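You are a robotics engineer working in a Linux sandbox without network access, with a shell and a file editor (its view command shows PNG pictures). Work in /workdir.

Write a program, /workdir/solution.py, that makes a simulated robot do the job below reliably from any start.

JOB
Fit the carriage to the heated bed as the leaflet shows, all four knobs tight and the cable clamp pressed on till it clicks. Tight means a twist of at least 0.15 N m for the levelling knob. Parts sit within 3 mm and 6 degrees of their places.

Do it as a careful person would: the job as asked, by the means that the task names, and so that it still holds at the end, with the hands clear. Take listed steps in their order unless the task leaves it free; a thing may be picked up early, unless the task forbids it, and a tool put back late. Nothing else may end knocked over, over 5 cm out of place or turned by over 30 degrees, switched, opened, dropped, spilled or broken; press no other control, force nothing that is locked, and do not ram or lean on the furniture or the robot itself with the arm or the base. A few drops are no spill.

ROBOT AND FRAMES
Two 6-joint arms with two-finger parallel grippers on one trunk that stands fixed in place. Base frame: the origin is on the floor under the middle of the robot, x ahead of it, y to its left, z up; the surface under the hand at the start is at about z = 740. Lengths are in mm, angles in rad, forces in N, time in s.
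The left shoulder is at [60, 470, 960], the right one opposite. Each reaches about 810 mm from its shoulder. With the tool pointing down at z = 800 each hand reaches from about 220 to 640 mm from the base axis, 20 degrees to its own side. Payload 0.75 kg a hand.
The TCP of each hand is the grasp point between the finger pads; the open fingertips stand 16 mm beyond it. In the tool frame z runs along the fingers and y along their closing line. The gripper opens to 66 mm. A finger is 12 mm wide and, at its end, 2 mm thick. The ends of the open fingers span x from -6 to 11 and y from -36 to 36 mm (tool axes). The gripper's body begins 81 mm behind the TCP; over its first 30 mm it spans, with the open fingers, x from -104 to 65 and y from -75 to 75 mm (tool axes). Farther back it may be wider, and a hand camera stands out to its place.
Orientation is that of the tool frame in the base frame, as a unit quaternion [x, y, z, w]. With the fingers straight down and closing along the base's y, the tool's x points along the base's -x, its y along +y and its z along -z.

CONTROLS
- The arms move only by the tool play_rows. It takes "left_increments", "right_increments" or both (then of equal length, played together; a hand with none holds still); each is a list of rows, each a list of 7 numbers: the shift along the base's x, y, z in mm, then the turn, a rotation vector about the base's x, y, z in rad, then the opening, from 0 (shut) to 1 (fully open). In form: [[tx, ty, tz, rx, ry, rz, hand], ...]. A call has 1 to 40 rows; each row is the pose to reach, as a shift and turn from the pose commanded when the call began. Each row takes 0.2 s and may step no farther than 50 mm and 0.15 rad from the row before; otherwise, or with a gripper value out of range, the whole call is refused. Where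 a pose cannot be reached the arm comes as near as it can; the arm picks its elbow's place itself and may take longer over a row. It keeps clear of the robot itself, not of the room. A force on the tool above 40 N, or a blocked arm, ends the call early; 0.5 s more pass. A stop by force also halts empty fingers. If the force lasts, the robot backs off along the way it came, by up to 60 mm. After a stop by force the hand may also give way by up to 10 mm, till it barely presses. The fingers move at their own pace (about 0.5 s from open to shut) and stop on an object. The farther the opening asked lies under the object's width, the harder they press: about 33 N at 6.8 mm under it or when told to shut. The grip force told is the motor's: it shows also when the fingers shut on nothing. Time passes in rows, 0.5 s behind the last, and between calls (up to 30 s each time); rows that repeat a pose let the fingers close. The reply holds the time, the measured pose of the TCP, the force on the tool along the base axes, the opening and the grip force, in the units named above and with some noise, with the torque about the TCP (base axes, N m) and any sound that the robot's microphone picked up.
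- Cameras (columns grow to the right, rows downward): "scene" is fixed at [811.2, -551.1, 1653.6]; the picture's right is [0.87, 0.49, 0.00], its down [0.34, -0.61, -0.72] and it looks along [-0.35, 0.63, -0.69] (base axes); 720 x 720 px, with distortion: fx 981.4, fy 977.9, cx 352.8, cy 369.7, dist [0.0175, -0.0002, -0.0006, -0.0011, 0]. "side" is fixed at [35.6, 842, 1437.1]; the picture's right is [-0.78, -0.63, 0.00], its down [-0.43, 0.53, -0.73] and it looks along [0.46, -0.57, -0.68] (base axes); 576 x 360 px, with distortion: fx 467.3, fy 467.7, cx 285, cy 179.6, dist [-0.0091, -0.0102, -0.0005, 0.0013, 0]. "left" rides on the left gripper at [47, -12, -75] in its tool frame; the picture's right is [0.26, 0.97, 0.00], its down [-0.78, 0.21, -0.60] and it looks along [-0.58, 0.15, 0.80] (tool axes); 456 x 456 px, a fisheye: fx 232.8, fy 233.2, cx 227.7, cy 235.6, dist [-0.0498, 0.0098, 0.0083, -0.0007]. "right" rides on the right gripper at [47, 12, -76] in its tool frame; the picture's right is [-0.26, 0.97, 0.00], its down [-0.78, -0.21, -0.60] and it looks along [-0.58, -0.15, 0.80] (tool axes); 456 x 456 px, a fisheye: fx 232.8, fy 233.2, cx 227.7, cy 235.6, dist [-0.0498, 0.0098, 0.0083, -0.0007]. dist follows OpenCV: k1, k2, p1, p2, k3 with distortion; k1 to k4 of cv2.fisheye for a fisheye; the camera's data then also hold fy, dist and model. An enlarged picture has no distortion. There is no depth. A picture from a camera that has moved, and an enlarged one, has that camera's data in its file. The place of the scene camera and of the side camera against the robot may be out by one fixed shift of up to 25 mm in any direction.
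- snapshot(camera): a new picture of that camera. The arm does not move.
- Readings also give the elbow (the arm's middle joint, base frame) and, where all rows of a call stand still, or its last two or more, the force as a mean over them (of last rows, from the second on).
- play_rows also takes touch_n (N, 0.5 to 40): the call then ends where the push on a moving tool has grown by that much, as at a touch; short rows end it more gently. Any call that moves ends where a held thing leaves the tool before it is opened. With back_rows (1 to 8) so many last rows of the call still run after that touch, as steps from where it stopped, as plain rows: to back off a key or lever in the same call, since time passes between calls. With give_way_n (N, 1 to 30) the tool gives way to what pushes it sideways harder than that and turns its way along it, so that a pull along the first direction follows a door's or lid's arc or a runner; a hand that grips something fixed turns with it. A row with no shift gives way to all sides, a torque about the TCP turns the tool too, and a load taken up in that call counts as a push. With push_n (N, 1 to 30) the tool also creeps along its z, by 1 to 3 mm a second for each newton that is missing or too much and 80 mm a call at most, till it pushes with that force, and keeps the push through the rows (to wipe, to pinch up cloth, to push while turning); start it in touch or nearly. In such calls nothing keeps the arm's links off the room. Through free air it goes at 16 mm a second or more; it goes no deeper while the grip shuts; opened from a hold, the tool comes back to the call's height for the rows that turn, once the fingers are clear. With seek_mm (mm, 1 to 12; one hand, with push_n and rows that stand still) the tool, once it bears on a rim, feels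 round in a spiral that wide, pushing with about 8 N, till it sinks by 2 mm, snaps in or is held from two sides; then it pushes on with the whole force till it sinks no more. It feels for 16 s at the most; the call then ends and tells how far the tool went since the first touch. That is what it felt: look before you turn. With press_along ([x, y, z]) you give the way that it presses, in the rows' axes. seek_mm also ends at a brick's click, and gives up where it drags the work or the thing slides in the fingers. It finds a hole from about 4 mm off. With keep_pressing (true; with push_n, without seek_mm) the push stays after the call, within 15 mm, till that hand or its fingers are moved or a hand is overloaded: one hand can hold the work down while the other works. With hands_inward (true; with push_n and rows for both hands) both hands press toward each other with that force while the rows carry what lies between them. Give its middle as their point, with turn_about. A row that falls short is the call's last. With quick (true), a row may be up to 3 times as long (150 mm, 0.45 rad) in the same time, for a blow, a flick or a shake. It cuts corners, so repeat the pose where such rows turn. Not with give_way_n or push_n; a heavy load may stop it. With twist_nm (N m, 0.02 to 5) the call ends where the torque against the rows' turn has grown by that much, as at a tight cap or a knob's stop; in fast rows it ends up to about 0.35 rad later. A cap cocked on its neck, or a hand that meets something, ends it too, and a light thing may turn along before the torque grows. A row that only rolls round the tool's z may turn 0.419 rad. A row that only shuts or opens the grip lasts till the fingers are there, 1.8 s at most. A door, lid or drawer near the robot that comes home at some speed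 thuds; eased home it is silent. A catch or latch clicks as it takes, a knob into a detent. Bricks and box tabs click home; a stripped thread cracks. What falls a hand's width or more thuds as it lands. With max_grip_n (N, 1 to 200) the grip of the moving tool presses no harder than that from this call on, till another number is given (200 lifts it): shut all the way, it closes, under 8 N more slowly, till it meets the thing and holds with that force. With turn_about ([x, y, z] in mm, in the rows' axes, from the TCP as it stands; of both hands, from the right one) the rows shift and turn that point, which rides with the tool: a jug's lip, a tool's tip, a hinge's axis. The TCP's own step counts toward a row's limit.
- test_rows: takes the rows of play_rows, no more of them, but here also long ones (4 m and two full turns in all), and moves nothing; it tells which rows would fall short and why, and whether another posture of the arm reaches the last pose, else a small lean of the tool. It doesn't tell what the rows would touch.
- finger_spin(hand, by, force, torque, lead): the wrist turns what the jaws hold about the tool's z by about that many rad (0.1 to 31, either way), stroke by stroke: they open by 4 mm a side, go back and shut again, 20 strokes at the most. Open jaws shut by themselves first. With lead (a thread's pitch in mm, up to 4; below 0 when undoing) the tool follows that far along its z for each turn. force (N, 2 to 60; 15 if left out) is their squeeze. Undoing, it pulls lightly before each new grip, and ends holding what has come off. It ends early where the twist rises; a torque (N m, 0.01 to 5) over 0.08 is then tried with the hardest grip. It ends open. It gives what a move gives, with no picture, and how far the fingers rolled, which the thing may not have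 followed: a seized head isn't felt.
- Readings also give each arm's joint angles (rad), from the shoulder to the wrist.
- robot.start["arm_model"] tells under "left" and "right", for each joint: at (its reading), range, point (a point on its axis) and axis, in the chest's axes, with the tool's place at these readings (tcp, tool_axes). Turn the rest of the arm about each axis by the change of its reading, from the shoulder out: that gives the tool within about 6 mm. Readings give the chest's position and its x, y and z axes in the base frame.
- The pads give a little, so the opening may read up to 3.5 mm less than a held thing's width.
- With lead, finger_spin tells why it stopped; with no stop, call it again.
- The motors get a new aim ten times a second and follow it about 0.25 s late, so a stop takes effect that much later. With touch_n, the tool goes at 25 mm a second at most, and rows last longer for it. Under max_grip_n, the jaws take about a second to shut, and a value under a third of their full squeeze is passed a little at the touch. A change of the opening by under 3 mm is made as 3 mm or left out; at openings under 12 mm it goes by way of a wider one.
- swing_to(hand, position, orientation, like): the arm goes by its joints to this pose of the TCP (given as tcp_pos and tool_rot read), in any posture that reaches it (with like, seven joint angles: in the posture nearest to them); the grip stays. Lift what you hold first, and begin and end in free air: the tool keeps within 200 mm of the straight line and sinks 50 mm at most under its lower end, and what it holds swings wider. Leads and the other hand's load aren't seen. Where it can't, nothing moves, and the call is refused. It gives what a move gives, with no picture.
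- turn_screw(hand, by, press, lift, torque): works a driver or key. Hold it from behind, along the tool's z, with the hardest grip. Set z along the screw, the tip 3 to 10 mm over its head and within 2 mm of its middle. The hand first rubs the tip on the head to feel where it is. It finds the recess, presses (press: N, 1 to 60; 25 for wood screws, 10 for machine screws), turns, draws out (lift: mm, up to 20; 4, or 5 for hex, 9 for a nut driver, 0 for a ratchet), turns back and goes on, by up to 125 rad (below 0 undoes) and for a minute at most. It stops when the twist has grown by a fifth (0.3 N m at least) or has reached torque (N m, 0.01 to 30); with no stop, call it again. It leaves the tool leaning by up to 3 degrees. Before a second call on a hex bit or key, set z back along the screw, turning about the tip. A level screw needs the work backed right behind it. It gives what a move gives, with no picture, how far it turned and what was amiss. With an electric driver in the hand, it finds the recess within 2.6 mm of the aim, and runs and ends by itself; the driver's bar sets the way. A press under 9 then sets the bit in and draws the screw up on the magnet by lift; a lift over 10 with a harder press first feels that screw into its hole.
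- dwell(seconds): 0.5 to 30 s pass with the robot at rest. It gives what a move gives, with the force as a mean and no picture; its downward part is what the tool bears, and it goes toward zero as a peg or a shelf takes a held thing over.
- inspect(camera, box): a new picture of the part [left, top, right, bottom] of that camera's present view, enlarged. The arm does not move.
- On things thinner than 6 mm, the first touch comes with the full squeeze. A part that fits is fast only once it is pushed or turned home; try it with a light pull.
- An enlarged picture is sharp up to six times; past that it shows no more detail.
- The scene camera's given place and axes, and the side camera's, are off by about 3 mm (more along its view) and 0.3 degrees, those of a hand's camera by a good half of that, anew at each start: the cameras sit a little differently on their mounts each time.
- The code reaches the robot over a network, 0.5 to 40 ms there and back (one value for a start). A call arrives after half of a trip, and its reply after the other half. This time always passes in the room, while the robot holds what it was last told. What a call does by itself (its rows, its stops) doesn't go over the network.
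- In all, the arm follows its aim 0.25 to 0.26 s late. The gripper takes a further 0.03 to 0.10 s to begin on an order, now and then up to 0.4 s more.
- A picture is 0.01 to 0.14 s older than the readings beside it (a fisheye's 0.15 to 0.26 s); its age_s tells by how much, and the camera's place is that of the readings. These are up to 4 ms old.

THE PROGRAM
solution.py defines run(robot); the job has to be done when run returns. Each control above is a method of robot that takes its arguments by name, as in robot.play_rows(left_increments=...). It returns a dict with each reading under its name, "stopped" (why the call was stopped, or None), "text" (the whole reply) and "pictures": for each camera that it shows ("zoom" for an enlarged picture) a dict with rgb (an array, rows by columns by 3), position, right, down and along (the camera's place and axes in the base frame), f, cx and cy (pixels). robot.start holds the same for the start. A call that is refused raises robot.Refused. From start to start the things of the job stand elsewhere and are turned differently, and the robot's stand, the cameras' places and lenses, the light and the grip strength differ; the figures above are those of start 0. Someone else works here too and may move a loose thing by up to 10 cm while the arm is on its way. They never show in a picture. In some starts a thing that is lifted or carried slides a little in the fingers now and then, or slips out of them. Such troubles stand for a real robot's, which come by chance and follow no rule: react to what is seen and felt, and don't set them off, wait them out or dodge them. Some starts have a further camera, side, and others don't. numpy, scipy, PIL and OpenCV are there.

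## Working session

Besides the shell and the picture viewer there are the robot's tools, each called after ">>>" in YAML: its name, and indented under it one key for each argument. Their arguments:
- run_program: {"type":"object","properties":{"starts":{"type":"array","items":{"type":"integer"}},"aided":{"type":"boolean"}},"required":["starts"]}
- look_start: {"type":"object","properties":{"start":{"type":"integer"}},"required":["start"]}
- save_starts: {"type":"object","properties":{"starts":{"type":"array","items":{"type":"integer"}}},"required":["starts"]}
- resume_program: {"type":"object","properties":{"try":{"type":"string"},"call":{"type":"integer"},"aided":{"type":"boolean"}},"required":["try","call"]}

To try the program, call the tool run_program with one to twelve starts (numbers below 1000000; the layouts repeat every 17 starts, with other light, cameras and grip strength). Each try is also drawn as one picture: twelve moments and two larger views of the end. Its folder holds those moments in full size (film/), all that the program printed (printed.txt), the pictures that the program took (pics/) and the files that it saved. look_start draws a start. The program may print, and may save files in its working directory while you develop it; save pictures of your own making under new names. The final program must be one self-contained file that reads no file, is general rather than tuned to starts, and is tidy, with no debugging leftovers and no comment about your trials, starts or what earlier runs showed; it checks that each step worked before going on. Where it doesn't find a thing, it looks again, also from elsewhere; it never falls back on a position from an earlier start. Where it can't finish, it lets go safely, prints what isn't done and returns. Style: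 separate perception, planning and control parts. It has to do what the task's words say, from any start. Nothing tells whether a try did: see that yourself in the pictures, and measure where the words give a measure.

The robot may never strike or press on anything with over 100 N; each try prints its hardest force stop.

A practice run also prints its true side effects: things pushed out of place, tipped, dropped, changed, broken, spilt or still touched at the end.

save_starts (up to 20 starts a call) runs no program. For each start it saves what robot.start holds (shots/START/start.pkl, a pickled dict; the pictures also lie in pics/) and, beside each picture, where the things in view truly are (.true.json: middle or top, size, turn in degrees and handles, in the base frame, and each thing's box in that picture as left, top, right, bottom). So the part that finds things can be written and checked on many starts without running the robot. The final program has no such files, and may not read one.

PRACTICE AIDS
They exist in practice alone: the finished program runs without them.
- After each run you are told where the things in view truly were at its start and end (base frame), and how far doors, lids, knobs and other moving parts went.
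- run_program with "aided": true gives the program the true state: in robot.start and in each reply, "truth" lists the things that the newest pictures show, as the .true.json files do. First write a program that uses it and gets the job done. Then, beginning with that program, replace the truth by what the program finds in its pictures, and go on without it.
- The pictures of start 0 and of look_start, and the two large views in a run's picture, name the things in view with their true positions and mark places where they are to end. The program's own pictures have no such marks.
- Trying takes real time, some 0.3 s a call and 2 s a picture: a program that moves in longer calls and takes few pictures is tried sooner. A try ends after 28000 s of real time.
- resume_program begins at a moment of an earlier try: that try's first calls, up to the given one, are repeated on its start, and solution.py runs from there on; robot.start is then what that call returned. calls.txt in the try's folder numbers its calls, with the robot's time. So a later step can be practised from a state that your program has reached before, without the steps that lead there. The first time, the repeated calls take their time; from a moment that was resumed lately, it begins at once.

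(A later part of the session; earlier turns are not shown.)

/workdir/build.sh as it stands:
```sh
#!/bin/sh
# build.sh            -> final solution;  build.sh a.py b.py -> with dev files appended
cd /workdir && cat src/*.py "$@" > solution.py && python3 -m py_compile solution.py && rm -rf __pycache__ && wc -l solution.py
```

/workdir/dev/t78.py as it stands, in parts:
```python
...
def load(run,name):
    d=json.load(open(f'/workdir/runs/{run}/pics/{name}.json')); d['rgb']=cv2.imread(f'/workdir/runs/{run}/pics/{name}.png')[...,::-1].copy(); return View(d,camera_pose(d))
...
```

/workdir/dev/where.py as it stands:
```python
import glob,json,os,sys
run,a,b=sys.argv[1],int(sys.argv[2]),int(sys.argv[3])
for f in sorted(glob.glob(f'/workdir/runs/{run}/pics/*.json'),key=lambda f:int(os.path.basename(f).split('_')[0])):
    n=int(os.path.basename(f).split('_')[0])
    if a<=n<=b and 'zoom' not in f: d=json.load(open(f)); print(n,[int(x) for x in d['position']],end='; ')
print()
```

```bash
cd /workdir && for r in runs/056_*; do echo == $r; grep -E "gripped|lower|TROUBLE|!" $r/trace.txt | cut -c1-110; python3 - $r <<'E'
import pickle,sys,numpy as np
log=pickle.load(open(sys.argv[1]+'/log.pkl','rb'))[0]
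for side in ('left','right'):
    q=np.array([l[3][side+'_joint angles'] for l in log if side+'_joint angles' in l[3]]); print(side,'min bend %.2f, max forearm roll %.2f'%(q[:,5].min(),np.abs(q[:,4]).max()))
E
done
```

```text
== runs/056_start10
[116 215]  gripped right 15.6 tilt 0.80 open 31 yaw 1.31
[162 266]  lower 40 end [-1.93 -2.93 -1.29 -2.58 1.01 -0.93 3.06]
[197 337]  gripped right 15.6 tilt 1.15 open 41 yaw 1.12
[214 360]  lower 12 end [-0.26 -0.22 0. -0.48 0.68 -0.24 0.77]
[242 414]  gripped left 36.2 tilt 0.80 open 52 yaw -0.40
[288 463]  lower 40 end [-2.76 2.29 -4.07 2.61 2.16 0.96 5.65]
[318 510]  gripped left 36.2 tilt 0.75 open 52 yaw -0.70
[346 545]  lower 22 end [-1.95 1.39 -0.11 0.92 0.63 -0.39 6.9 ]
[374 608]  gripped right 13.4 tilt 0.80 open 31 yaw 1.58
[405 646]  lower 25 end [-3.85 -2.33 -0.77 -1.44 1.44 0.09 6.33]
[434 696]  gripped left 13.8 tilt 0.70 open 31 yaw -0.68
[450 720]  lower 10 end [-0.87 -0.89 0.17 -0.11 -0.34 -0.21 3.61]
left min bend 0.15, max forearm roll 0.98
right min bend 0.18, max forearm roll 1.39
== runs/056_start11
[117 205]  gripped right 15.6 tilt 0.80 open 31 yaw 0.95
[163 254]  lower 40 end [-3.83 -1.94 -2.68 -2.42 1.16 -0.86 4.72]
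[190 310]  gripped right 15.6 tilt 1.10 open 41 yaw 0.40
[202 329]  lower 7 end [ 2.15 0.84 0.89 0.54 -0.57 -0.2 1.23]
[232 383]  gripped left 36.3 tilt 0.80 open 52 yaw -0.24
[268 422]  lower 30 end [-2.87 1.68 -3.06 1.56 2.71 0.65 6.22]
[293 469]  gripped left 35.1 tilt 0.15 open 52 yaw -0.20
[310 486]  lower 12 end [-1.9 2.21 -3.69 0.34 0.42 -0.05 6.12]
[340 539]  gripped left 13.7 tilt 0.80 open 31 yaw -1.28
[369 575]  lower 23 end [-2.83 1.84 -4.32 1.5 1.68 -0.04 6.46]
[394 618]  gripped left 13.7 tilt 0.75 open 31 yaw -0.71
[414 649]  lower 14 end [-1.77 1.7 -1.38 1.06 0.59 -0.07 6.32]
left min bend 0.24, max forearm roll 1.50
right min bend 0.17, max forearm roll 1.41
== runs/056_start6
[116 215]  gripped right 15.7 tilt 0.80 open 31 yaw 1.79
[155 254]  lower 33 end [-2.61 -3.09 -0.25 -1.23 -0.41 -1.05 6.31]
[182 305]  gripped left 15.7 tilt 0.35 open 41 yaw -0.95
[222 344]  lower 34 end [-0.99 2.14 -2.75 2.85 2. 0.16 6.2 ]
[249 393]  gripped left 36.0 tilt 0.80 open 52 yaw -0.95
[275 426]  lower 21 end [-2.75 3.1 -3.72 1.24 1.11 0.67 6.4 ]
[299 466]  gripped left 36.0 tilt 0.75 open 52 yaw -0.74
[323 498]  lower 18 end [-2.19 3.69 -2.82 1.2 1.21 0.59 6.21]
[348 549]  gripped left 13.6 tilt 0.80 open 31 yaw -0.29
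[377 586]  lower 23 end [-3.8 2.36 -3.41 1.02 1.48 -0.24 6.28]
[408 637]  gripped left 13.6 tilt 0.80 open 31 yaw -0.83
[432 671]  lower 18 end [-2.61 3.56 -0.58 0.79 0.94 0.43 6.87]
left min bend 0.20, max forearm roll 1.37
right min bend 0.81, max forearm roll 1.16
```

```bash
cd /workdir && ./build.sh && cp solution.py dev/versions/v6.py && diff dev/versions/v5.py solution.py; awk 'length>120' solution.py | wc -l; md5sum solution.py
```

```text
1833 solution.py
803a804
> LEAST_BEND = 0.22  # of the wrist; where it is straighter, a small move of the tool spins the forearm
853c854
<         """Joints for `target`, elbow up and well inside their limits, or None."""
---
>         """Joints for `target`, elbow up, wrist bent and well inside their limits, or None."""
863c864,865
<         return joints if inside.all() and length(difference(target, self.forward(joints)) * LEVER) < 0.1 else None
---
>         exact = length(difference(target, self.forward(joints)) * LEVER) < 0.1
>         return joints if exact and inside.all() and joints[4] > LEAST_BEND else None
935a938,939
> STEEPEST = 0.8  # tilt at which the hand's camera still clears the table
> SKEW = 0.35  # off square, the closing jaws still turn the clamp straight
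937c941,942
< Grasp = namedtuple("Grasp", "tool opening width tilt")
---
> # The strain is how far the hand is from upright and square.
> Grasp = namedtuple("Grasp", "tool opening width strain")
965c970
<     return all(arm.posture(shifted(further, height * UP)) is not None for height in (CRUISE, 0))
---
>     return all(arm.posture(target) is not None for target in (further, shifted(further, CRUISE * UP), tool))
975c980
< def plan_grasps(arm, part, bench, steepest):
---
> def plan_grasps(arm, part, bench, steepest, skew=0.0):
982c987
<         yaw = yaw_of(part.pose) + turn
---
>         yaw, span = yaw_of(part.pose) + turn + skew, width + 30 * abs(skew)
988,989c993,994
<                     cost = tilt + price + 0.08 * turning + crowding(tool, width + play, bodies)
<                     options.append((cost, Grasp(tool, width + play, width, tilt)))
---
>                     cost = tilt + price + 0.08 * turning + crowding(tool, span + play, bodies)
>                     options.append((cost, Grasp(tool, span + play, width, tilt + abs(skew))))
1017a1023,1051
> def plan_retrieval(arm, part, bench):
>     """Any grasp that gets a part off the table, or None. Far out, the clamp may have to be taken askew."""
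>     grasps = plan_grasps(arm, part, bench, STEEPEST)[:1]
>     if not grasps and part.kind is CLAMP:
>         grasps = [grasp for skew in (SKEW, -SKEW) for grasp in plan_grasps(arm, part, bench, STEEPEST, skew)
>                   if grasp.width == CLAMP_SIZE[1]]
>     return min(grasps, key=lambda grasp: grasp.strain, default=None)
> 
> 
> def wanted_or_in_the_way(arms, wanted, bench):
>     """The wanted parts, and after them the loose parts that keep a hand from one of those."""
>     yield from wanted
>     cleared = copy.copy(bench)
>     cleared.loose = []
>     for grasp in filter(None, (plan_retrieval(arm, part, cleared) for part in wanted for arm in arms)):
>         yield from (other for other in bench.loose
>                     if other not in wanted and np.isinf(crowding(grasp.tool, grasp.opening, other.bodies)))
> 
> 
> def plan_move(arms, wanted, bench):
>     """The arm and the part that it is to move so that a wanted part can be had, or None. The first arm is preferred."""
>     for part in wanted_or_in_the_way(arms, wanted, bench):
>         grasps = {arm: plan_retrieval(arm, part, bench) for arm in arms}
>         costs = {arm: grasp.strain + 0.15 * arms.index(arm) for arm, grasp in grasps.items() if grasp}
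>         if costs:
>             return min(costs, key=costs.get), part
>     return None
> 
> 
1029c1063
<             for turn in (0, 0.4, -0.4, 0.8, -0.8):
---
>             for turn in (0, 0.4, -0.4, 0.8, -0.8, 1.2, -1.2):
1033c1067,1068
<                 if reaches(arm, tool) and crowding(shifted(tool, lift), opening, bodies) < 0.1:
---
>                 easy = reaches(arm, tool) and arm.posture(tool)[4] > 1.5 * LEAST_BEND
>                 if easy and crowding(shifted(tool, lift), opening, bodies) < 0.1:
1622a1658,1660
>         if arm.bearing_down > 3:
>             # With the wrist nearly straight, rows leave a lag that would pass for a touch.
>             arm.relax()
1627,1634c1665,1669
<     def bring_near(self, part):
<         """Move a part to where the left hand takes it from straight above, with the arm that reaches it better."""
<         def best_grasp(arm):
<             return next(iter(plan_grasps(arm, part, self.bench, 0.7)), None)
< 
<         grasps = {arm: best_grasp(arm) for arm in (self.left, self.right)}
<         tilts = {arm: grasp.tilt + 0.15 * (arm is self.right) for arm, grasp in grasps.items() if grasp}
<         if not tilts:
---
>     def bring_near(self, wanted):
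>         """Move one of these parts, or one in their way, to where the left hand takes it from straight above."""
>         move = plan_move((self.left, self.right), wanted, self.bench)
>         if move is None:
>             self.bench.loose = [part for part in self.bench.loose if part not in wanted]
1636c1671
<         arm = min(tilts, key=tilts.get)
---
>         arm, part = move
1641c1676
<             if best_grasp(arm) is None:
---
>             if plan_retrieval(arm, part, self.bench) is None:
1643c1678
<         if self.pick(arm, part, lambda: best_grasp(arm)):
---
>         if self.pick(arm, part, lambda: plan_retrieval(arm, part, self.bench)):
1658c1693
<                 self.bring_near(spares[0])
---
>                 self.bring_near(spares)
0
e515dae34edc3b2c179d7b8863f12c05  solution.py
```

>>> run_program:
  starts: [152,154,155,156,157,158,159,160,161,163,164,167]

```text
start 152: the program ran to its end; ended at 1340 s after 1015 calls; force stops 0; side effects: none; picture: runs/057_start152/film.png
truly, at the start (base frame, mm): heated bed middle [472.0, 296.0, 758.0], turned -98.0 degrees; bed carriage middle [481.0, 538.0, 752.0], turned -83.0 degrees; silicone spacer middle [314.0, 170.0, 749.0], turned -112.0 degrees; silicone spacer middle [354.0, 66.0, 749.0], turned -120.0 degrees; silicone spacer middle [440.0, -43.0, 749.0], turned -109.0 degrees; silicone spacer middle [300.0, -11.0, 749.0], turned -120.0 degrees; cable clamp middle [478.0, 55.0, 747.0], turned -87.0 degrees; levelling knob middle [421.0, 110.0, 747.0], turned -86.0 degrees; levelling knob middle [410.0, 23.0, 747.0], turned -109.0 degrees; levelling knob middle [541.0, 113.0, 747.0], turned -98.0 degrees; levelling knob middle [604.0, 112.0, 747.0], turned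 -102.0 degrees; terminal block middle [370.0, -280.0, 750.0], turned -90.0 degrees; plug-in relay middle [370.0, -335.0, 751.0], turned -90.0 degrees; leaflet middle [796.0, 363.0, 873.0], turned -82.0 degrees; plug-in relay middle [370.0, -390.0, 751.0], turned -90.0 degrees; main board middle [490.0, -370.0, 752.0], turned -90.0 degrees
truly, at the end (base frame, mm): heated bed middle [465.0, 303.0, 758.0], turned -101.0 degrees; bed carriage middle [453.0, 306.0, 773.0], turned -102.0 degrees; silicone spacer middle [508.0, 221.0, 752.0], turned -162.0 degrees; silicone spacer middle [396.0, 390.0, 752.0], turned 66.0 degrees; silicone spacer middle [536.0, 362.0, 752.0], turned 17.0 degrees; silicone spacer middle [367.0, 250.0, 752.0], turned 77.0 degrees; cable clamp middle [529.0, 290.0, 750.0], turned -102.0 degrees; levelling knob middle [396.0, 391.0, 772.0], turned 46.0 degrees; levelling knob middle [367.0, 250.0, 772.0], turned 20.0 degrees; levelling knob middle [508.0, 221.0, 772.0], turned 175.0 degrees; levelling knob middle [537.0, 362.0, 772.0], turned -67.0 degrees; plug-in relay middle [370.0, -390.0, 751.0], turned -90.0 degrees; plug-in relay middle [370.0, -335.0, 751.0], turned -90.0 degrees; terminal block middle [370.0, -280.0, 750.0], turned -90.0 degrees; main board middle [490.0, -370.0, 752.0], turned -90.0 degrees; controller casing middle [490.0, -530.0, 769.0], turned -90.0 degrees
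The carriage is fitted.

start 154: the program ran to its end; ended at 1469 s after 1181 calls; force stops 0; side effects: none; picture: runs/057_start154/film.png
truly, at the start (base frame, mm): heated bed middle [516.0, 291.0, 758.0], turned -94.0 degrees; bed carriage middle [383.0, 510.0, 752.0], turned -76.0 degrees; silicone spacer middle [317.0, 120.0, 749.0], turned -86.0 degrees; silicone spacer middle [304.0, 82.0, 749.0], turned -76.0 degrees; silicone spacer middle [427.0, -25.0, 749.0], turned -109.0 degrees; silicone spacer middle [351.0, -54.0, 749.0], turned -126.0 degrees; cable clamp middle [546.0, -42.0, 747.0], turned -104.0 degrees; levelling knob middle [409.0, 117.0, 747.0], turned -73.0 degrees; levelling knob middle [347.0, 168.0, 747.0], turned -75.0 degrees; levelling knob middle [489.0, 123.0, 747.0], turned -99.0 degrees; levelling knob middle [589.0, 141.0, 747.0], turned -68.0 degrees; terminal block middle [370.0, -280.0, 750.0], turned -90.0 degrees; plug-in relay middle [370.0, -335.0, 751.0], turned -90.0 degrees; plug-in relay middle [370.0, -390.0, 751.0], turned -90.0 degrees; main board middle [490.0, -370.0, 752.0], turned -90.0 degrees; leaflet middle [803.0, 314.0, 873.0], turned -77.0 degrees
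truly, at the end (base frame, mm): heated bed middle [511.0, 294.0, 758.0], turned -97.0 degrees; bed carriage middle [497.0, 295.0, 773.0], turned -97.0 degrees; silicone spacer middle [561.0, 216.0, 752.0], turned -163.0 degrees; silicone spacer middle [435.0, 375.0, 752.0], turned 106.0 degrees; silicone spacer middle [578.0, 358.0, 752.0], turned 16.0 degrees; silicone spacer middle [418.0, 232.0, 752.0], turned 125.0 degrees; cable clamp middle [575.0, 286.0, 750.0], turned -97.0 degrees; levelling knob middle [418.0, 232.0, 772.0], turned 77.0 degrees; levelling knob middle [434.0, 375.0, 772.0], turned 61.0 degrees; levelling knob middle [577.0, 359.0, 772.0], turned 61.0 degrees; levelling knob middle [561.0, 216.0, 772.0], turned -120.0 degrees; plug-in relay middle [370.0, -390.0, 751.0], turned -90.0 degrees; plug-in relay middle [370.0, -335.0, 751.0], turned -90.0 degrees; terminal block middle [370.0, -280.0, 750.0], turned -90.0 degrees; controller casing middle [490.0, -530.0, 769.0], turned -90.0 degrees; main board middle [490.0, -370.0, 752.0], turned -90.0 degrees
The carriage is fitted.

start 155: the program ran to its end; ended at 1466 s after 1134 calls; force stops 0; side effects: none; picture: runs/057_start155/film.png
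truly, at the start (base frame, mm): heated bed middle [410.0, 269.0, 758.0], turned -92.0 degrees; bed carriage middle [421.0, 550.0, 752.0], turned -75.0 degrees; silicone spacer middle [341.0, 150.0, 749.0], turned -68.0 degrees; silicone spacer middle [353.0, 63.0, 749.0], turned -104.0 degrees; silicone spacer middle [309.0, 3.0, 749.0], turned -120.0 degrees; silicone spacer middle [459.0, -66.0, 749.0], turned -113.0 degrees; cable clamp middle [554.0, -46.0, 747.0], turned -123.0 degrees; levelling knob middle [413.0, 95.0, 747.0], turned -101.0 degrees; levelling knob middle [422.0, 15.0, 747.0], turned -81.0 degrees; levelling knob middle [577.0, 227.0, 747.0], turned -90.0 degrees; levelling knob middle [518.0, 79.0, 747.0], turned -77.0 degrees; terminal block middle [370.0, -280.0, 750.0], turned -90.0 degrees; plug-in relay middle [370.0, -335.0, 751.0], turned -90.0 degrees; plug-in relay middle [370.0, -390.0, 751.0], turned -90.0 degrees; main board middle [490.0, -370.0, 752.0], turned -90.0 degrees; leaflet middle [750.0, 186.0, 873.0], turned -81.0 degrees
truly, at the end (base frame, mm): heated bed middle [401.0, 273.0, 758.0], turned -93.0 degrees; bed carriage middle [387.0, 274.0, 773.0], turned -94.0 degrees; silicone spacer middle [456.0, 198.0, 752.0], turned -115.0 degrees; silicone spacer middle [321.0, 350.0, 752.0], turned 64.0 degrees; silicone spacer middle [465.0, 342.0, 752.0], turned 154.0 degrees; silicone spacer middle [312.0, 207.0, 752.0], turned 156.0 degrees; cable clamp middle [466.0, 269.0, 750.0], turned -93.0 degrees; levelling knob middle [455.0, 198.0, 772.0], turned 168.0 degrees; levelling knob middle [312.0, 206.0, 772.0], turned 40.0 degrees; levelling knob middle [320.0, 350.0, 772.0], turned 81.0 degrees; levelling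 knob middle [464.0, 341.0, 772.0], turned 21.0 degrees; plug-in relay middle [370.0, -390.0, 751.0], turned -90.0 degrees; plug-in relay middle [370.0, -335.0, 751.0], turned -90.0 degrees; terminal block middle [370.0, -280.0, 750.0], turned -90.0 degrees; main board middle [490.0, -370.0, 752.0], turned -90.0 degrees; controller casing middle [490.0, -530.0, 769.0], turned -90.0 degrees
The carriage is fitted.

start 156: the program ran to its end; ended at 1648 s after 1295 calls; force stops 0; side effects: none; picture: runs/057_start156/film.png
truly, at the start (base frame, mm): heated bed middle [470.0, 287.0, 758.0], turned -89.0 degrees; bed carriage middle [452.0, 516.0, 752.0], turned -127.0 degrees; silicone spacer middle [467.0, 120.0, 749.0], turned -54.0 degrees; silicone spacer middle [387.0, 44.0, 749.0], turned -123.0 degrees; silicone spacer middle [367.0, -11.0, 749.0], turned -107.0 degrees; silicone spacer middle [371.0, -87.0, 749.0], turned -106.0 degrees; cable clamp middle [459.0, -89.0, 747.0], turned -71.0 degrees; levelling knob middle [411.0, 119.0, 747.0], turned -103.0 degrees; levelling knob middle [446.0, 32.0, 747.0], turned -94.0 degrees; levelling knob middle [533.0, 123.0, 747.0], turned -61.0 degrees; levelling knob middle [576.0, 36.0, 747.0], turned -70.0 degrees; leaflet middle [736.0, 351.0, 873.0], turned -98.0 degrees; terminal block middle [370.0, -280.0, 750.0], turned -90.0 degrees; plug-in relay middle [370.0, -335.0, 751.0], turned -90.0 degrees; plug-in relay middle [370.0, -390.0, 751.0], turned -90.0 degrees; main board middle [490.0, -370.0, 752.0], turned -90.0 degrees
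truly, at the end (base frame, mm): heated bed middle [462.0, 292.0, 758.0], turned -92.0 degrees; bed carriage middle [449.0, 292.0, 773.0], turned -92.0 degrees; silicone spacer middle [519.0, 217.0, 752.0], turned -113.0 degrees; silicone spacer middle [380.0, 367.0, 752.0], turned 47.0 degrees; silicone spacer middle [524.0, 362.0, 752.0], turned -159.0 degrees; silicone spacer middle [374.0, 223.0, 752.0], turned 154.0 degrees; cable clamp middle [527.0, 289.0, 750.0], turned -92.0 degrees; levelling knob middle [379.0, 367.0, 772.0], turned 31.0 degrees; levelling knob middle [523.0, 362.0, 772.0], turned 93.0 degrees; levelling knob middle [518.0, 218.0, 772.0], turned -125.0 degrees; levelling knob middle [374.0, 223.0, 772.0], turned 163.0 degrees; plug-in relay middle [370.0, -390.0, 751.0], turned -90.0 degrees; terminal block middle [370.0, -280.0, 750.0], turned -90.0 degrees; controller casing middle [490.0, -530.0, 769.0], turned -90.0 degrees; main board middle [490.0, -370.0, 752.0], turned -90.0 degrees
carriage: the fingers did not take it
The carriage is fitted.

start 157: the program ran to its end; ended at 1467 s after 1170 calls; force stops 0; side effects: none; picture: runs/057_start157/film.png
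truly, at the start (base frame, mm): heated bed middle [456.0, 311.0, 758.0], turned -88.0 degrees; bed carriage middle [420.0, 532.0, 752.0], turned -95.0 degrees; silicone spacer middle [342.0, 135.0, 749.0], turned -110.0 degrees; silicone spacer middle [386.0, 85.0, 749.0], turned -102.0 degrees; silicone spacer middle [314.0, 52.0, 749.0], turned -105.0 degrees; silicone spacer middle [379.0, -49.0, 749.0], turned -78.0 degrees; cable clamp middle [463.0, -22.0, 747.0], turned -76.0 degrees; levelling knob middle [438.0, 138.0, 747.0], turned -92.0 degrees; levelling knob middle [457.0, 63.0, 747.0], turned -87.0 degrees; levelling knob middle [531.0, 146.0, 747.0], turned -114.0 degrees; levelling knob middle [526.0, 42.0, 747.0], turned -91.0 degrees; terminal block middle [370.0, -280.0, 750.0], turned -90.0 degrees; leaflet middle [744.0, 220.0, 873.0], turned -83.0 degrees; plug-in relay middle [370.0, -335.0, 751.0], turned -90.0 degrees; plug-in relay middle [370.0, -390.0, 751.0], turned -90.0 degrees; main board middle [490.0, -370.0, 752.0], turned -90.0 degrees
truly, at the end (base frame, mm): heated bed middle [448.0, 317.0, 758.0], turned -88.0 degrees; bed carriage middle [436.0, 317.0, 773.0], turned -88.0 degrees; silicone spacer middle [509.0, 247.0, 752.0], turned -156.0 degrees; silicone spacer middle [361.0, 387.0, 752.0], turned 70.0 degrees; silicone spacer middle [505.0, 391.0, 752.0], turned 160.0 degrees; silicone spacer middle [365.0, 243.0, 752.0], turned -175.0 degrees; cable clamp middle [513.0, 319.0, 750.0], turned -88.0 degrees; levelling knob middle [361.0, 387.0, 772.0], turned 50.0 degrees; levelling knob middle [505.0, 391.0, 772.0], turned 116.0 degrees; levelling knob middle [509.0, 247.0, 772.0], turned 169.0 degrees; levelling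 knob middle [365.0, 243.0, 772.0], turned 135.0 degrees; plug-in relay middle [370.0, -390.0, 751.0], turned -90.0 degrees; plug-in relay middle [370.0, -335.0, 751.0], turned -90.0 degrees; terminal block middle [370.0, -280.0, 750.0], turned -90.0 degrees; main board middle [490.0, -370.0, 752.0], turned -90.0 degrees; controller casing middle [490.0, -530.0, 769.0], turned -90.0 degrees
The carriage is fitted.

start 158: the program ran to its end; ended at 1759 s after 1396 calls; force stops 1, the hardest at 40 N; side effects: none; picture: runs/057_start158/film.png
truly, at the start (base frame, mm): heated bed middle [443.0, 281.0, 758.0], turned -92.0 degrees; bed carriage middle [427.0, 555.0, 752.0], turned -91.0 degrees; silicone spacer middle [334.0, 125.0, 749.0], turned -115.0 degrees; silicone spacer middle [336.0, 70.0, 749.0], turned -125.0 degrees; silicone spacer middle [402.0, -9.0, 749.0], turned -102.0 degrees; silicone spacer middle [303.0, 6.0, 749.0], turned -80.0 degrees; cable clamp middle [444.0, -44.0, 747.0], turned -107.0 degrees; levelling knob middle [423.0, 143.0, 747.0], turned -82.0 degrees; levelling knob middle [426.0, 55.0, 747.0], turned -57.0 degrees; levelling knob middle [595.0, 231.0, 747.0], turned -110.0 degrees; levelling knob middle [511.0, 135.0, 747.0], turned -85.0 degrees; terminal block middle [370.0, -280.0, 750.0], turned -90.0 degrees; leaflet middle [752.0, 155.0, 873.0], turned -93.0 degrees; plug-in relay middle [370.0, -335.0, 751.0], turned -90.0 degrees; plug-in relay middle [370.0, -390.0, 751.0], turned -90.0 degrees
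truly, at the end (base frame, mm): heated bed middle [430.0, 285.0, 758.0], turned -93.0 degrees; bed carriage middle [417.0, 286.0, 773.0], turned -93.0 degrees; silicone spacer middle [484.0, 210.0, 752.0], turned -124.0 degrees; silicone spacer middle [349.0, 362.0, 752.0], turned 50.0 degrees; silicone spacer middle [493.0, 353.0, 752.0], turned 20.0 degrees; silicone spacer middle [341.0, 218.0, 752.0], turned 99.0 degrees; cable clamp middle [495.0, 281.0, 750.0], turned -93.0 degrees; levelling knob middle [349.0, 362.0, 772.0], turned 75.0 degrees; levelling knob middle [341.0, 218.0, 772.0], turned 78.0 degrees; levelling knob middle [493.0, 354.0, 772.0], turned 92.0 degrees; levelling knob middle [484.0, 210.0, 772.0], turned 174.0 degrees; plug-in relay middle [370.0, -390.0, 751.0], turned -90.0 degrees; plug-in relay middle [370.0, -335.0, 751.0], turned -90.0 degrees; terminal block middle [370.0, -280.0, 750.0], turned -90.0 degrees; main board middle [490.0, -370.0, 752.0], turned -90.0 degrees; controller casing middle [490.0, -530.0, 769.0], turned -90.0 degrees
carriage: the fingers did not take it
carriage: the arm met something
carriage: the arm was stopped on its way
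The carriage is fitted.

start 159: the program ran to its end; ended at 1410 s after 1144 calls; force stops 0; side effects: none; picture: runs/057_start159/film.png
truly, at the start (base frame, mm): heated bed middle [474.0, 298.0, 758.0], turned -82.0 degrees; bed carriage middle [491.0, 553.0, 752.0], turned -81.0 degrees; silicone spacer middle [396.0, 85.0, 749.0], turned -70.0 degrees; silicone spacer middle [291.0, 104.0, 749.0], turned -95.0 degrees; silicone spacer middle [446.0, 34.0, 749.0], turned -82.0 degrees; silicone spacer middle [329.0, -11.0, 749.0], turned -71.0 degrees; cable clamp middle [475.0, -76.0, 747.0], turned -78.0 degrees; levelling knob middle [357.0, 157.0, 747.0], turned -78.0 degrees; levelling knob middle [432.0, 139.0, 747.0], turned -121.0 degrees; levelling knob middle [584.0, 101.0, 747.0], turned -85.0 degrees; levelling knob middle [512.0, 26.0, 747.0], turned -88.0 degrees; terminal block middle [370.0, -280.0, 750.0], turned -90.0 degrees; leaflet middle [741.0, 235.0, 873.0], turned -96.0 degrees
truly, at the end (base frame, mm): heated bed middle [465.0, 300.0, 758.0], turned -85.0 degrees; bed carriage middle [451.0, 299.0, 773.0], turned -85.0 degrees; silicone spacer middle [531.0, 234.0, 752.0], turned -104.0 degrees; silicone spacer middle [374.0, 363.0, 752.0], turned 59.0 degrees; silicone spacer middle [517.0, 377.0, 752.0], turned -150.0 degrees; silicone spacer middle [387.0, 220.0, 752.0], turned 110.0 degrees; cable clamp middle [529.0, 306.0, 750.0], turned -85.0 degrees; levelling knob middle [373.0, 363.0, 772.0], turned 40.0 degrees; levelling knob middle [517.0, 377.0, 772.0], turned 60.0 degrees; levelling knob middle [530.0, 234.0, 772.0], turned -105.0 degrees; levelling knob middle [387.0, 220.0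, 772.0], turned 139.0 degrees; plug-in relay middle [370.0, -390.0, 751.0], turned -90.0 degrees; plug-in relay middle [370.0, -335.0, 751.0], turned -90.0 degrees; terminal block middle [370.0, -280.0, 750.0], turned -90.0 degrees; main board middle [490.0, -370.0, 752.0], turned -90.0 degrees; controller casing middle [490.0, -530.0, 769.0], turned -90.0 degrees
The carriage is fitted.

start 160: the program ran to its end; ended at 1474 s after 1139 calls; force stops 0; side effects: none; picture: runs/057_start160/film.png
truly, at the start (base frame, mm): heated bed middle [422.0, 272.0, 758.0], turned -86.0 degrees; bed carriage middle [390.0, 538.0, 752.0], turned -114.0 degrees; silicone spacer middle [386.0, 110.0, 749.0], turned -86.0 degrees; silicone spacer middle [340.0, 91.0, 749.0], turned -78.0 degrees; silicone spacer middle [445.0, -37.0, 749.0], turned -69.0 degrees; silicone spacer middle [307.0, -59.0, 749.0], turned -102.0 degrees; cable clamp middle [542.0, -39.0, 747.0], turned -60.0 degrees; levelling knob middle [434.0, 122.0, 747.0], turned -78.0 degrees; levelling knob middle [434.0, 44.0, 747.0], turned -78.0 degrees; levelling knob middle [551.0, 103.0, 747.0], turned -79.0 degrees; levelling knob middle [494.0, 28.0, 747.0], turned -87.0 degrees; terminal block middle [370.0, -280.0, 750.0], turned -90.0 degrees; plug-in relay middle [370.0, -335.0, 751.0], turned -90.0 degrees; plug-in relay middle [370.0, -390.0, 751.0], turned -90.0 degrees; main board middle [490.0, -370.0, 752.0], turned -90.0 degrees; leaflet middle [732.0, 183.0, 873.0], turned -80.0 degrees
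truly, at the end (base frame, mm): heated bed middle [418.0, 275.0, 758.0], turned -88.0 degrees; bed carriage middle [405.0, 275.0, 773.0], turned -88.0 degrees; silicone spacer middle [480.0, 205.0, 752.0], turned -108.0 degrees; silicone spacer middle [331.0, 345.0, 752.0], turned 103.0 degrees; silicone spacer middle [476.0, 349.0, 752.0], turned 50.0 degrees; silicone spacer middle [336.0, 201.0, 752.0], turned 114.0 degrees; cable clamp middle [483.0, 277.0, 750.0], turned -88.0 degrees; levelling knob middle [479.0, 205.0, 772.0], turned 27.0 degrees; levelling knob middle [331.0, 345.0, 772.0], turned 41.0 degrees; levelling knob middle [475.0, 349.0, 772.0], turned -19.0 degrees; levelling knob middle [335.0, 201.0, 772.0], turned 119.0 degrees; plug-in relay middle [370.0, -390.0, 751.0], turned -90.0 degrees; plug-in relay middle [370.0, -335.0, 751.0], turned -90.0 degrees; terminal block middle [370.0, -280.0, 750.0], turned -90.0 degrees; main board middle [490.0, -370.0, 752.0], turned -90.0 degrees; controller casing middle [490.0, -530.0, 769.0], turned -90.0 degrees
The carriage is fitted.

start 161: the program ran to its end; ended at 1475 s after 1143 calls; force stops 0; side effects: none; picture: runs/057_start161/film.png
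truly, at the start (base frame, mm): heated bed middle [480.0, 286.0, 758.0], turned -109.0 degrees; bed carriage middle [480.0, 548.0, 752.0], turned -125.0 degrees; silicone spacer middle [310.0, 183.0, 749.0], turned -118.0 degrees; silicone spacer middle [492.0, 103.0, 749.0], turned -87.0 degrees; silicone spacer middle [308.0, 38.0, 749.0], turned -109.0 degrees; silicone spacer middle [345.0, 37.0, 749.0], turned -99.0 degrees; cable clamp middle [523.0, -73.0, 747.0], turned -63.0 degrees; levelling knob middle [424.0, 106.0, 747.0], turned -84.0 degrees; levelling knob middle [450.0, 43.0, 747.0], turned -99.0 degrees; levelling knob middle [585.0, 121.0, 747.0], turned -66.0 degrees; levelling knob middle [525.0, 24.0, 747.0], turned -92.0 degrees; terminal block middle [370.0, -280.0, 750.0], turned -90.0 degrees; leaflet middle [777.0, 333.0, 873.0], turned -106.0 degrees; plug-in relay middle [370.0, -335.0, 751.0], turned -90.0 degrees; plug-in relay middle [370.0, -390.0, 751.0], turned -90.0 degrees; main board middle [490.0, -370.0, 752.0], turned -90.0 degrees
truly, at the end (base frame, mm): heated bed middle [477.0, 287.0, 758.0], turned -112.0 degrees; bed carriage middle [465.0, 292.0, 773.0], turned -111.0 degrees; silicone spacer middle [425.0, 385.0, 752.0], turned 46.0 degrees; silicone spacer middle [506.0, 198.0, 752.0], turned -133.0 degrees; silicone spacer middle [372.0, 251.0, 752.0], turned 61.0 degrees; silicone spacer middle [558.0, 332.0, 752.0], turned 135.0 degrees; cable clamp middle [538.0, 263.0, 750.0], turned -112.0 degrees; levelling knob middle [425.0, 385.0, 772.0], turned 57.0 degrees; levelling knob middle [559.0, 333.0, 772.0], turned 81.0 degrees; levelling knob middle [506.0, 199.0, 772.0], turned -133.0 degrees; levelling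 knob middle [372.0, 251.0, 772.0], turned 120.0 degrees; plug-in relay middle [370.0, -390.0, 751.0], turned -90.0 degrees; plug-in relay middle [370.0, -335.0, 751.0], turned -90.0 degrees; terminal block middle [370.0, -280.0, 750.0], turned -90.0 degrees; main board middle [490.0, -370.0, 752.0], turned -90.0 degrees; controller casing middle [490.0, -530.0, 769.0], turned -90.0 degrees
The carriage is fitted.

start 163: the program ran to its end; ended at 1424 s after 1098 calls; force stops 0; side effects: none; picture: runs/057_start163/film.png
truly, at the start (base frame, mm): heated bed middle [413.0, 277.0, 758.0], turned -88.0 degrees; bed carriage middle [376.0, 536.0, 752.0], turned -95.0 degrees; silicone spacer middle [339.0, 129.0, 749.0], turned -60.0 degrees; silicone spacer middle [309.0, 39.0, 749.0], turned -115.0 degrees; silicone spacer middle [395.0, 2.0, 749.0], turned -74.0 degrees; silicone spacer middle [369.0, 91.0, 749.0], turned -108.0 degrees; cable clamp middle [515.0, -19.0, 747.0], turned -106.0 degrees; levelling knob middle [432.0, 105.0, 747.0], turned -93.0 degrees; levelling knob middle [452.0, 36.0, 747.0], turned -81.0 degrees; levelling knob middle [590.0, 237.0, 747.0], turned -71.0 degrees; levelling knob middle [604.0, 72.0, 747.0], turned -54.0 degrees; terminal block middle [370.0, -280.0, 750.0], turned -90.0 degrees; plug-in relay middle [370.0, -335.0, 751.0], turned -90.0 degrees
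truly, at the end (base frame, mm): heated bed middle [404.0, 284.0, 758.0], turned -90.0 degrees; bed carriage middle [391.0, 284.0, 773.0], turned -89.0 degrees; silicone spacer middle [464.0, 212.0, 752.0], turned -113.0 degrees; silicone spacer middle [463.0, 356.0, 752.0], turned 157.0 degrees; silicone spacer middle [320.0, 212.0, 752.0], turned 113.0 degrees; silicone spacer middle [319.0, 355.0, 752.0], turned 54.0 degrees; cable clamp middle [469.0, 284.0, 750.0], turned -89.0 degrees; levelling knob middle [463.0, 212.0, 772.0], turned 7.0 degrees; levelling knob middle [462.0, 356.0, 772.0], turned 114.0 degrees; levelling knob middle [318.0, 355.0, 772.0], turned 90.0 degrees; levelling knob middle [319.0, 211.0, 772.0], turned 163.0 degrees; plug-in relay middle [370.0, -390.0, 751.0], turned -90.0 degrees; plug-in relay middle [370.0, -335.0, 751.0], turned -90.0 degrees; terminal block middle [370.0, -280.0, 750.0], turned -90.0 degrees; main board middle [490.0, -370.0, 752.0], turned -90.0 degrees; controller casing middle [490.0, -530.0, 769.0], turned -90.0 degrees
The carriage is fitted.

start 164: the program ran to its end; ended at 1424 s after 1065 calls; force stops 0; side effects: none; picture: runs/057_start164/film.png
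truly, at the start (base frame, mm): heated bed middle [416.0, 296.0, 758.0], turned -101.0 degrees; bed carriage middle [398.0, 541.0, 752.0], turned -102.0 degrees; silicone spacer middle [497.0, 68.0, 749.0], turned -92.0 degrees; silicone spacer middle [352.0, 57.0, 749.0], turned -83.0 degrees; silicone spacer middle [418.0, 7.0, 749.0], turned -113.0 degrees; silicone spacer middle [291.0, -67.0, 749.0], turned -77.0 degrees; cable clamp middle [593.0, -49.0, 747.0], turned -125.0 degrees; levelling knob middle [433.0, 110.0, 747.0], turned -76.0 degrees; levelling knob middle [421.0, 53.0, 747.0], turned -88.0 degrees; levelling knob middle [628.0, 143.0, 747.0], turned -74.0 degrees; levelling knob middle [552.0, 118.0, 747.0], turned -86.0 degrees; terminal block middle [370.0, -280.0, 750.0], turned -90.0 degrees; leaflet middle [813.0, 335.0, 873.0], turned -84.0 degrees; plug-in relay middle [370.0, -335.0, 751.0], turned -90.0 degrees
truly, at the end (base frame, mm): heated bed middle [409.0, 300.0, 758.0], turned -104.0 degrees; bed carriage middle [397.0, 302.0, 773.0], turned -104.0 degrees; silicone spacer middle [449.0, 215.0, 752.0], turned -129.0 degrees; silicone spacer middle [345.0, 390.0, 752.0], turned 96.0 degrees; silicone spacer middle [485.0, 355.0, 752.0], turned 8.0 degrees; silicone spacer middle [310.0, 251.0, 752.0], turned 143.0 degrees; cable clamp middle [472.0, 283.0, 750.0], turned -104.0 degrees; levelling knob middle [449.0, 215.0, 772.0], turned -107.0 degrees; levelling knob middle [309.0, 251.0, 772.0], turned 42.0 degrees; levelling knob middle [484.0, 355.0, 772.0], turned -35.0 degrees; levelling knob middle [345.0, 390.0, 772.0], turned 39.0 degrees; plug-in relay middle [370.0, -390.0, 751.0], turned -90.0 degrees; plug-in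 relay middle [370.0, -335.0, 751.0], turned -90.0 degrees; terminal block middle [370.0, -280.0, 750.0], turned -90.0 degrees; main board middle [490.0, -370.0, 752.0], turned -90.0 degrees; controller casing middle [490.0, -530.0, 769.0], turned -90.0 degrees
The carriage is fitted.

start 167: the program ran to its end; ended at 1516 s after 1138 calls; force stops 0; side effects: none; picture: runs/057_start167/film.png
truly, at the start (base frame, mm): heated bed middle [488.0, 266.0, 758.0], turned -91.0 degrees; bed carriage middle [434.0, 550.0, 752.0], turned -108.0 degrees; silicone spacer middle [287.0, 135.0, 749.0], turned -95.0 degrees; silicone spacer middle [393.0, 145.0, 749.0], turned -102.0 degrees; silicone spacer middle [366.0, 1.0, 749.0], turned -59.0 degrees; silicone spacer middle [307.0, 86.0, 749.0], turned -109.0 degrees; cable clamp middle [530.0, -53.0, 747.0], turned -113.0 degrees; levelling knob middle [345.0, 156.0, 747.0], turned -77.0 degrees; levelling knob middle [419.0, 15.0, 747.0], turned -90.0 degrees; levelling knob middle [426.0, 94.0, 747.0], turned -105.0 degrees; levelling knob middle [533.0, 9.0, 747.0], turned -102.0 degrees; terminal block middle [370.0, -280.0, 750.0], turned -90.0 degrees; plug-in relay middle [370.0, -335.0, 751.0], turned -90.0 degrees; plug-in relay middle [370.0, -390.0, 751.0], turned -90.0 degrees; main board middle [490.0, -370.0, 752.0], turned -90.0 degrees
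truly, at the end (base frame, mm): heated bed middle [485.0, 269.0, 758.0], turned -91.0 degrees; bed carriage middle [471.0, 269.0, 773.0], turned -91.0 degrees; silicone spacer middle [402.0, 343.0, 752.0], turned 74.0 degrees; silicone spacer middle [542.0, 195.0, 752.0], turned -159.0 degrees; silicone spacer middle [398.0, 199.0, 752.0], turned 111.0 degrees; silicone spacer middle [546.0, 339.0, 752.0], turned 156.0 degrees; cable clamp middle [549.0, 267.0, 750.0], turned -92.0 degrees; levelling knob middle [401.0, 343.0, 772.0], turned 75.0 degrees; levelling knob middle [398.0, 199.0, 772.0], turned 34.0 degrees; levelling knob middle [542.0, 195.0, 772.0], turned -5.0 degrees; levelling knob middle [545.0, 339.0, 772.0], turned -32.0 degrees; plug-in relay middle [370.0, -390.0, 751.0], turned -90.0 degrees; plug-in relay middle [370.0, -335.0, 751.0], turned -90.0 degrees; terminal block middle [370.0, -280.0, 750.0], turned -90.0 degrees; main board middle [490.0, -370.0, 752.0], turned -90.0 degrees; controller casing middle [490.0, -530.0, 769.0], turned -90.0 degrees
carriage: the arm was stopped on its way
The carriage is fitted.
```

```bash
cd /workdir && md5sum solution.py && python3 dev/where.py 057_start158 600 1100; echo; python3 dev/where.py 057_start167 600 900
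```

```text
e515dae34edc3b2c179d7b8863f12c05  solution.py
604 [385, 278, 1058]; 607 [327, 480, 1025]; 611 [378, 162, 988]; 614 [287, 55, 1024]; 617 [383, 272, 911]; 618 [383, 272, 911]; 619 [383, 272, 911]; 622 [384, 265, 901]; 623 [384, 265, 901]; 624 [384, 265, 901]; 627 [424, 230, 899]; 628 [424, 230, 899]; 629 [424, 230, 899]; 632 [398, 316, 899]; 633 [398, 316, 899]; 634 [398, 316, 899]; 637 [379, 540, 898]; 638 [379, 540, 898]; 642 [325, 480, 1023]; 645 [377, 163, 989]; 648 [286, 53, 1024]; 651 [420, 586, 902]; 652 [420, 586, 902]; 670 [420, 587, 897]; 673 [383, 264, 910]; 674 [383, 264, 910]; 681 [388, 265, 886]; 682 [388, 265, 886]; 701 [387, 267, 877]; 702 [387, 267, 877]; 705 [387, 266, 897]; 706 [387, 266, 897]; 707 [387, 266, 897]; 719 [390, 265, 887]; 720 [390, 265, 887]; 767 [386, 278, 1052]; 770 [327, 480, 1026]; 773 [379, 163, 989]; 776 [288, 53, 1024]; 779 [378, 273, 911]; 780 [378, 273, 911]; 781 [378, 273, 910]; 784 [378, 265, 899]; 785 [378, 265, 899]; 786 [378, 265, 899]; 789 [420, 231, 899]; 790 [420, 231, 899]; 791 [420, 231, 899]; 795 [394, 317, 900]; 796 [394, 317, 900]; 797 [394, 317, 900]; 800 [378, 496, 892]; 801 [378, 496, 892]; 817 [386, 279, 1053]; 820 [326, 481, 1025]; 823 [378, 161, 989]; 827 [287, 53, 1024]; 830 [378, 273, 910]; 831 [378, 273, 910]; 832 [377, 273, 910]; 835 [378, 265, 899]; 836 [378, 265, 899]; 837 [378, 265, 899]; 840 [420, 231, 899]; 841 [420, 231, 899]; 842 [420, 231, 899]; 845 [394, 318, 900]; 846 [394, 318, 900]; 847 [394, 318, 900]; 850 [375, 494, 892]; 851 [375, 494, 892]; 861 [375, 494, 900]; 864 [380, 265, 902]; 865 [380, 265, 902]; 871 [382, 266, 888]; 872 [382, 266, 888]; 895 [382, 267, 879]; 896 [382, 267, 879]; 899 [382, 267, 900]; 902 [384, 266, 903]; 903 [384, 266, 903]; 913 [386, 265, 891]; 914 [386, 265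, 891]; 946 [384, 266, 866]; 947 [384, 266, 866]; 952 [385, 266, 892]; 953 [385, 266, 892]; 956 [462, 112, 889]; 972 [453, 228, 892]; 983 [453, 227, 879]; 1009 [451, 227, 865]; 1014 [451, 227, 890]; 1018 [451, 228, 890]; 

600 [381, 277, 1047]; 603 [320, 475, 1028]; 606 [371, 164, 987]; 610 [280, 57, 1024]; 613 [429, 262, 900]; 614 [429, 262, 900]; 615 [429, 262, 900]; 618 [436, 253, 900]; 619 [436, 253, 900]; 620 [436, 253, 900]; 623 [477, 216, 898]; 624 [477, 216, 898]; 625 [477, 216, 898]; 628 [449, 304, 899]; 629 [449, 304, 899]; 630 [449, 304, 899]; 633 [446, 392, 892]; 634 [446, 392, 892]; 653 [446, 394, 899]; 656 [527, 277, 897]; 657 [527, 277, 897]; 662 [528, 276, 891]; 663 [528, 276, 891]; 684 [527, 278, 865]; 685 [527, 278, 865]; 690 [529, 277, 891]; 691 [529, 277, 891]; 695 [475, 109, 889]; 715 [508, 216, 894]; 721 [509, 216, 882]; 736 [507, 217, 868]; 742 [507, 216, 891]; 744 [507, 216, 891]; 825 [306, 180, 892]; 845 [455, 315, 895]; 853 [450, 310, 882]; 870 [447, 311, 864]; 875 [448, 310, 890]; 877 [448, 310, 890]; 
```

```bash
cd /workdir && md5sum solution.py dev/versions/v6.py && ls && ls runs 2>/dev/null | tail -20; cat dev/pics.py; cat dev/where.py
```

```text
e515dae34edc3b2c179d7b8863f12c05  solution.py
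e515dae34edc3b2c179d7b8863f12c05  dev/versions/v6.py
build.sh
dev
m.py
pics
runs
shots
solution.py
src
start0
v
053_start16
053_start3
054_start10
055_start10
055_start6
056_start10
056_start11
056_start6
057_start152
057_start154
057_start155
057_start156
057_start157
057_start158
057_start159
057_start160
057_start161
057_start163
057_start164
057_start167
import glob,cv2,numpy as np,sys,re,os
sys.path.insert(0,'/workdir/dev')
from plot import grid
run=sys.argv[1]; cols=int(sys.argv[2]); size=int(sys.argv[3]); want=sys.argv[4:]
fs={int(os.path.basename(f).split('_')[0]):f for f in glob.glob(f'/workdir/runs/{run}/pics/*.png')}
ns=[]
for w in want:
    if '-' in w: a,b=map(int,w.split('-')); ns+=[n for n in sorted(fs) if a<=n<=b]
    else: ns.append(int(w))
ims=[]
for n in ns:
    im=cv2.resize(cv2.imread(fs[n]),(size,size),interpolation=cv2.INTER_AREA)
    for c,t in (((255,255,255),3),((0,0,0),1)): cv2.putText(im,os.path.basename(fs[n])[:-4],(4,16),0,.5,c,t)
    ims.append(im)
grid(ims,cols,'/workdir/v/a.png')
import glob,json,os,sys
run,a,b=sys.argv[1],int(sys.argv[2]),int(sys.argv[3])
for f in sorted(glob.glob(f'/workdir/runs/{run}/pics/*.json'),key=lambda f:int(os.path.basename(f).split('_')[0])):
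    n=int(os.path.basename(f).split('_')[0])
    if a<=n<=b and 'zoom' not in f: d=json.load(open(f)); print(n,[int(x) for x in d['position']],end='; ')
print()
```

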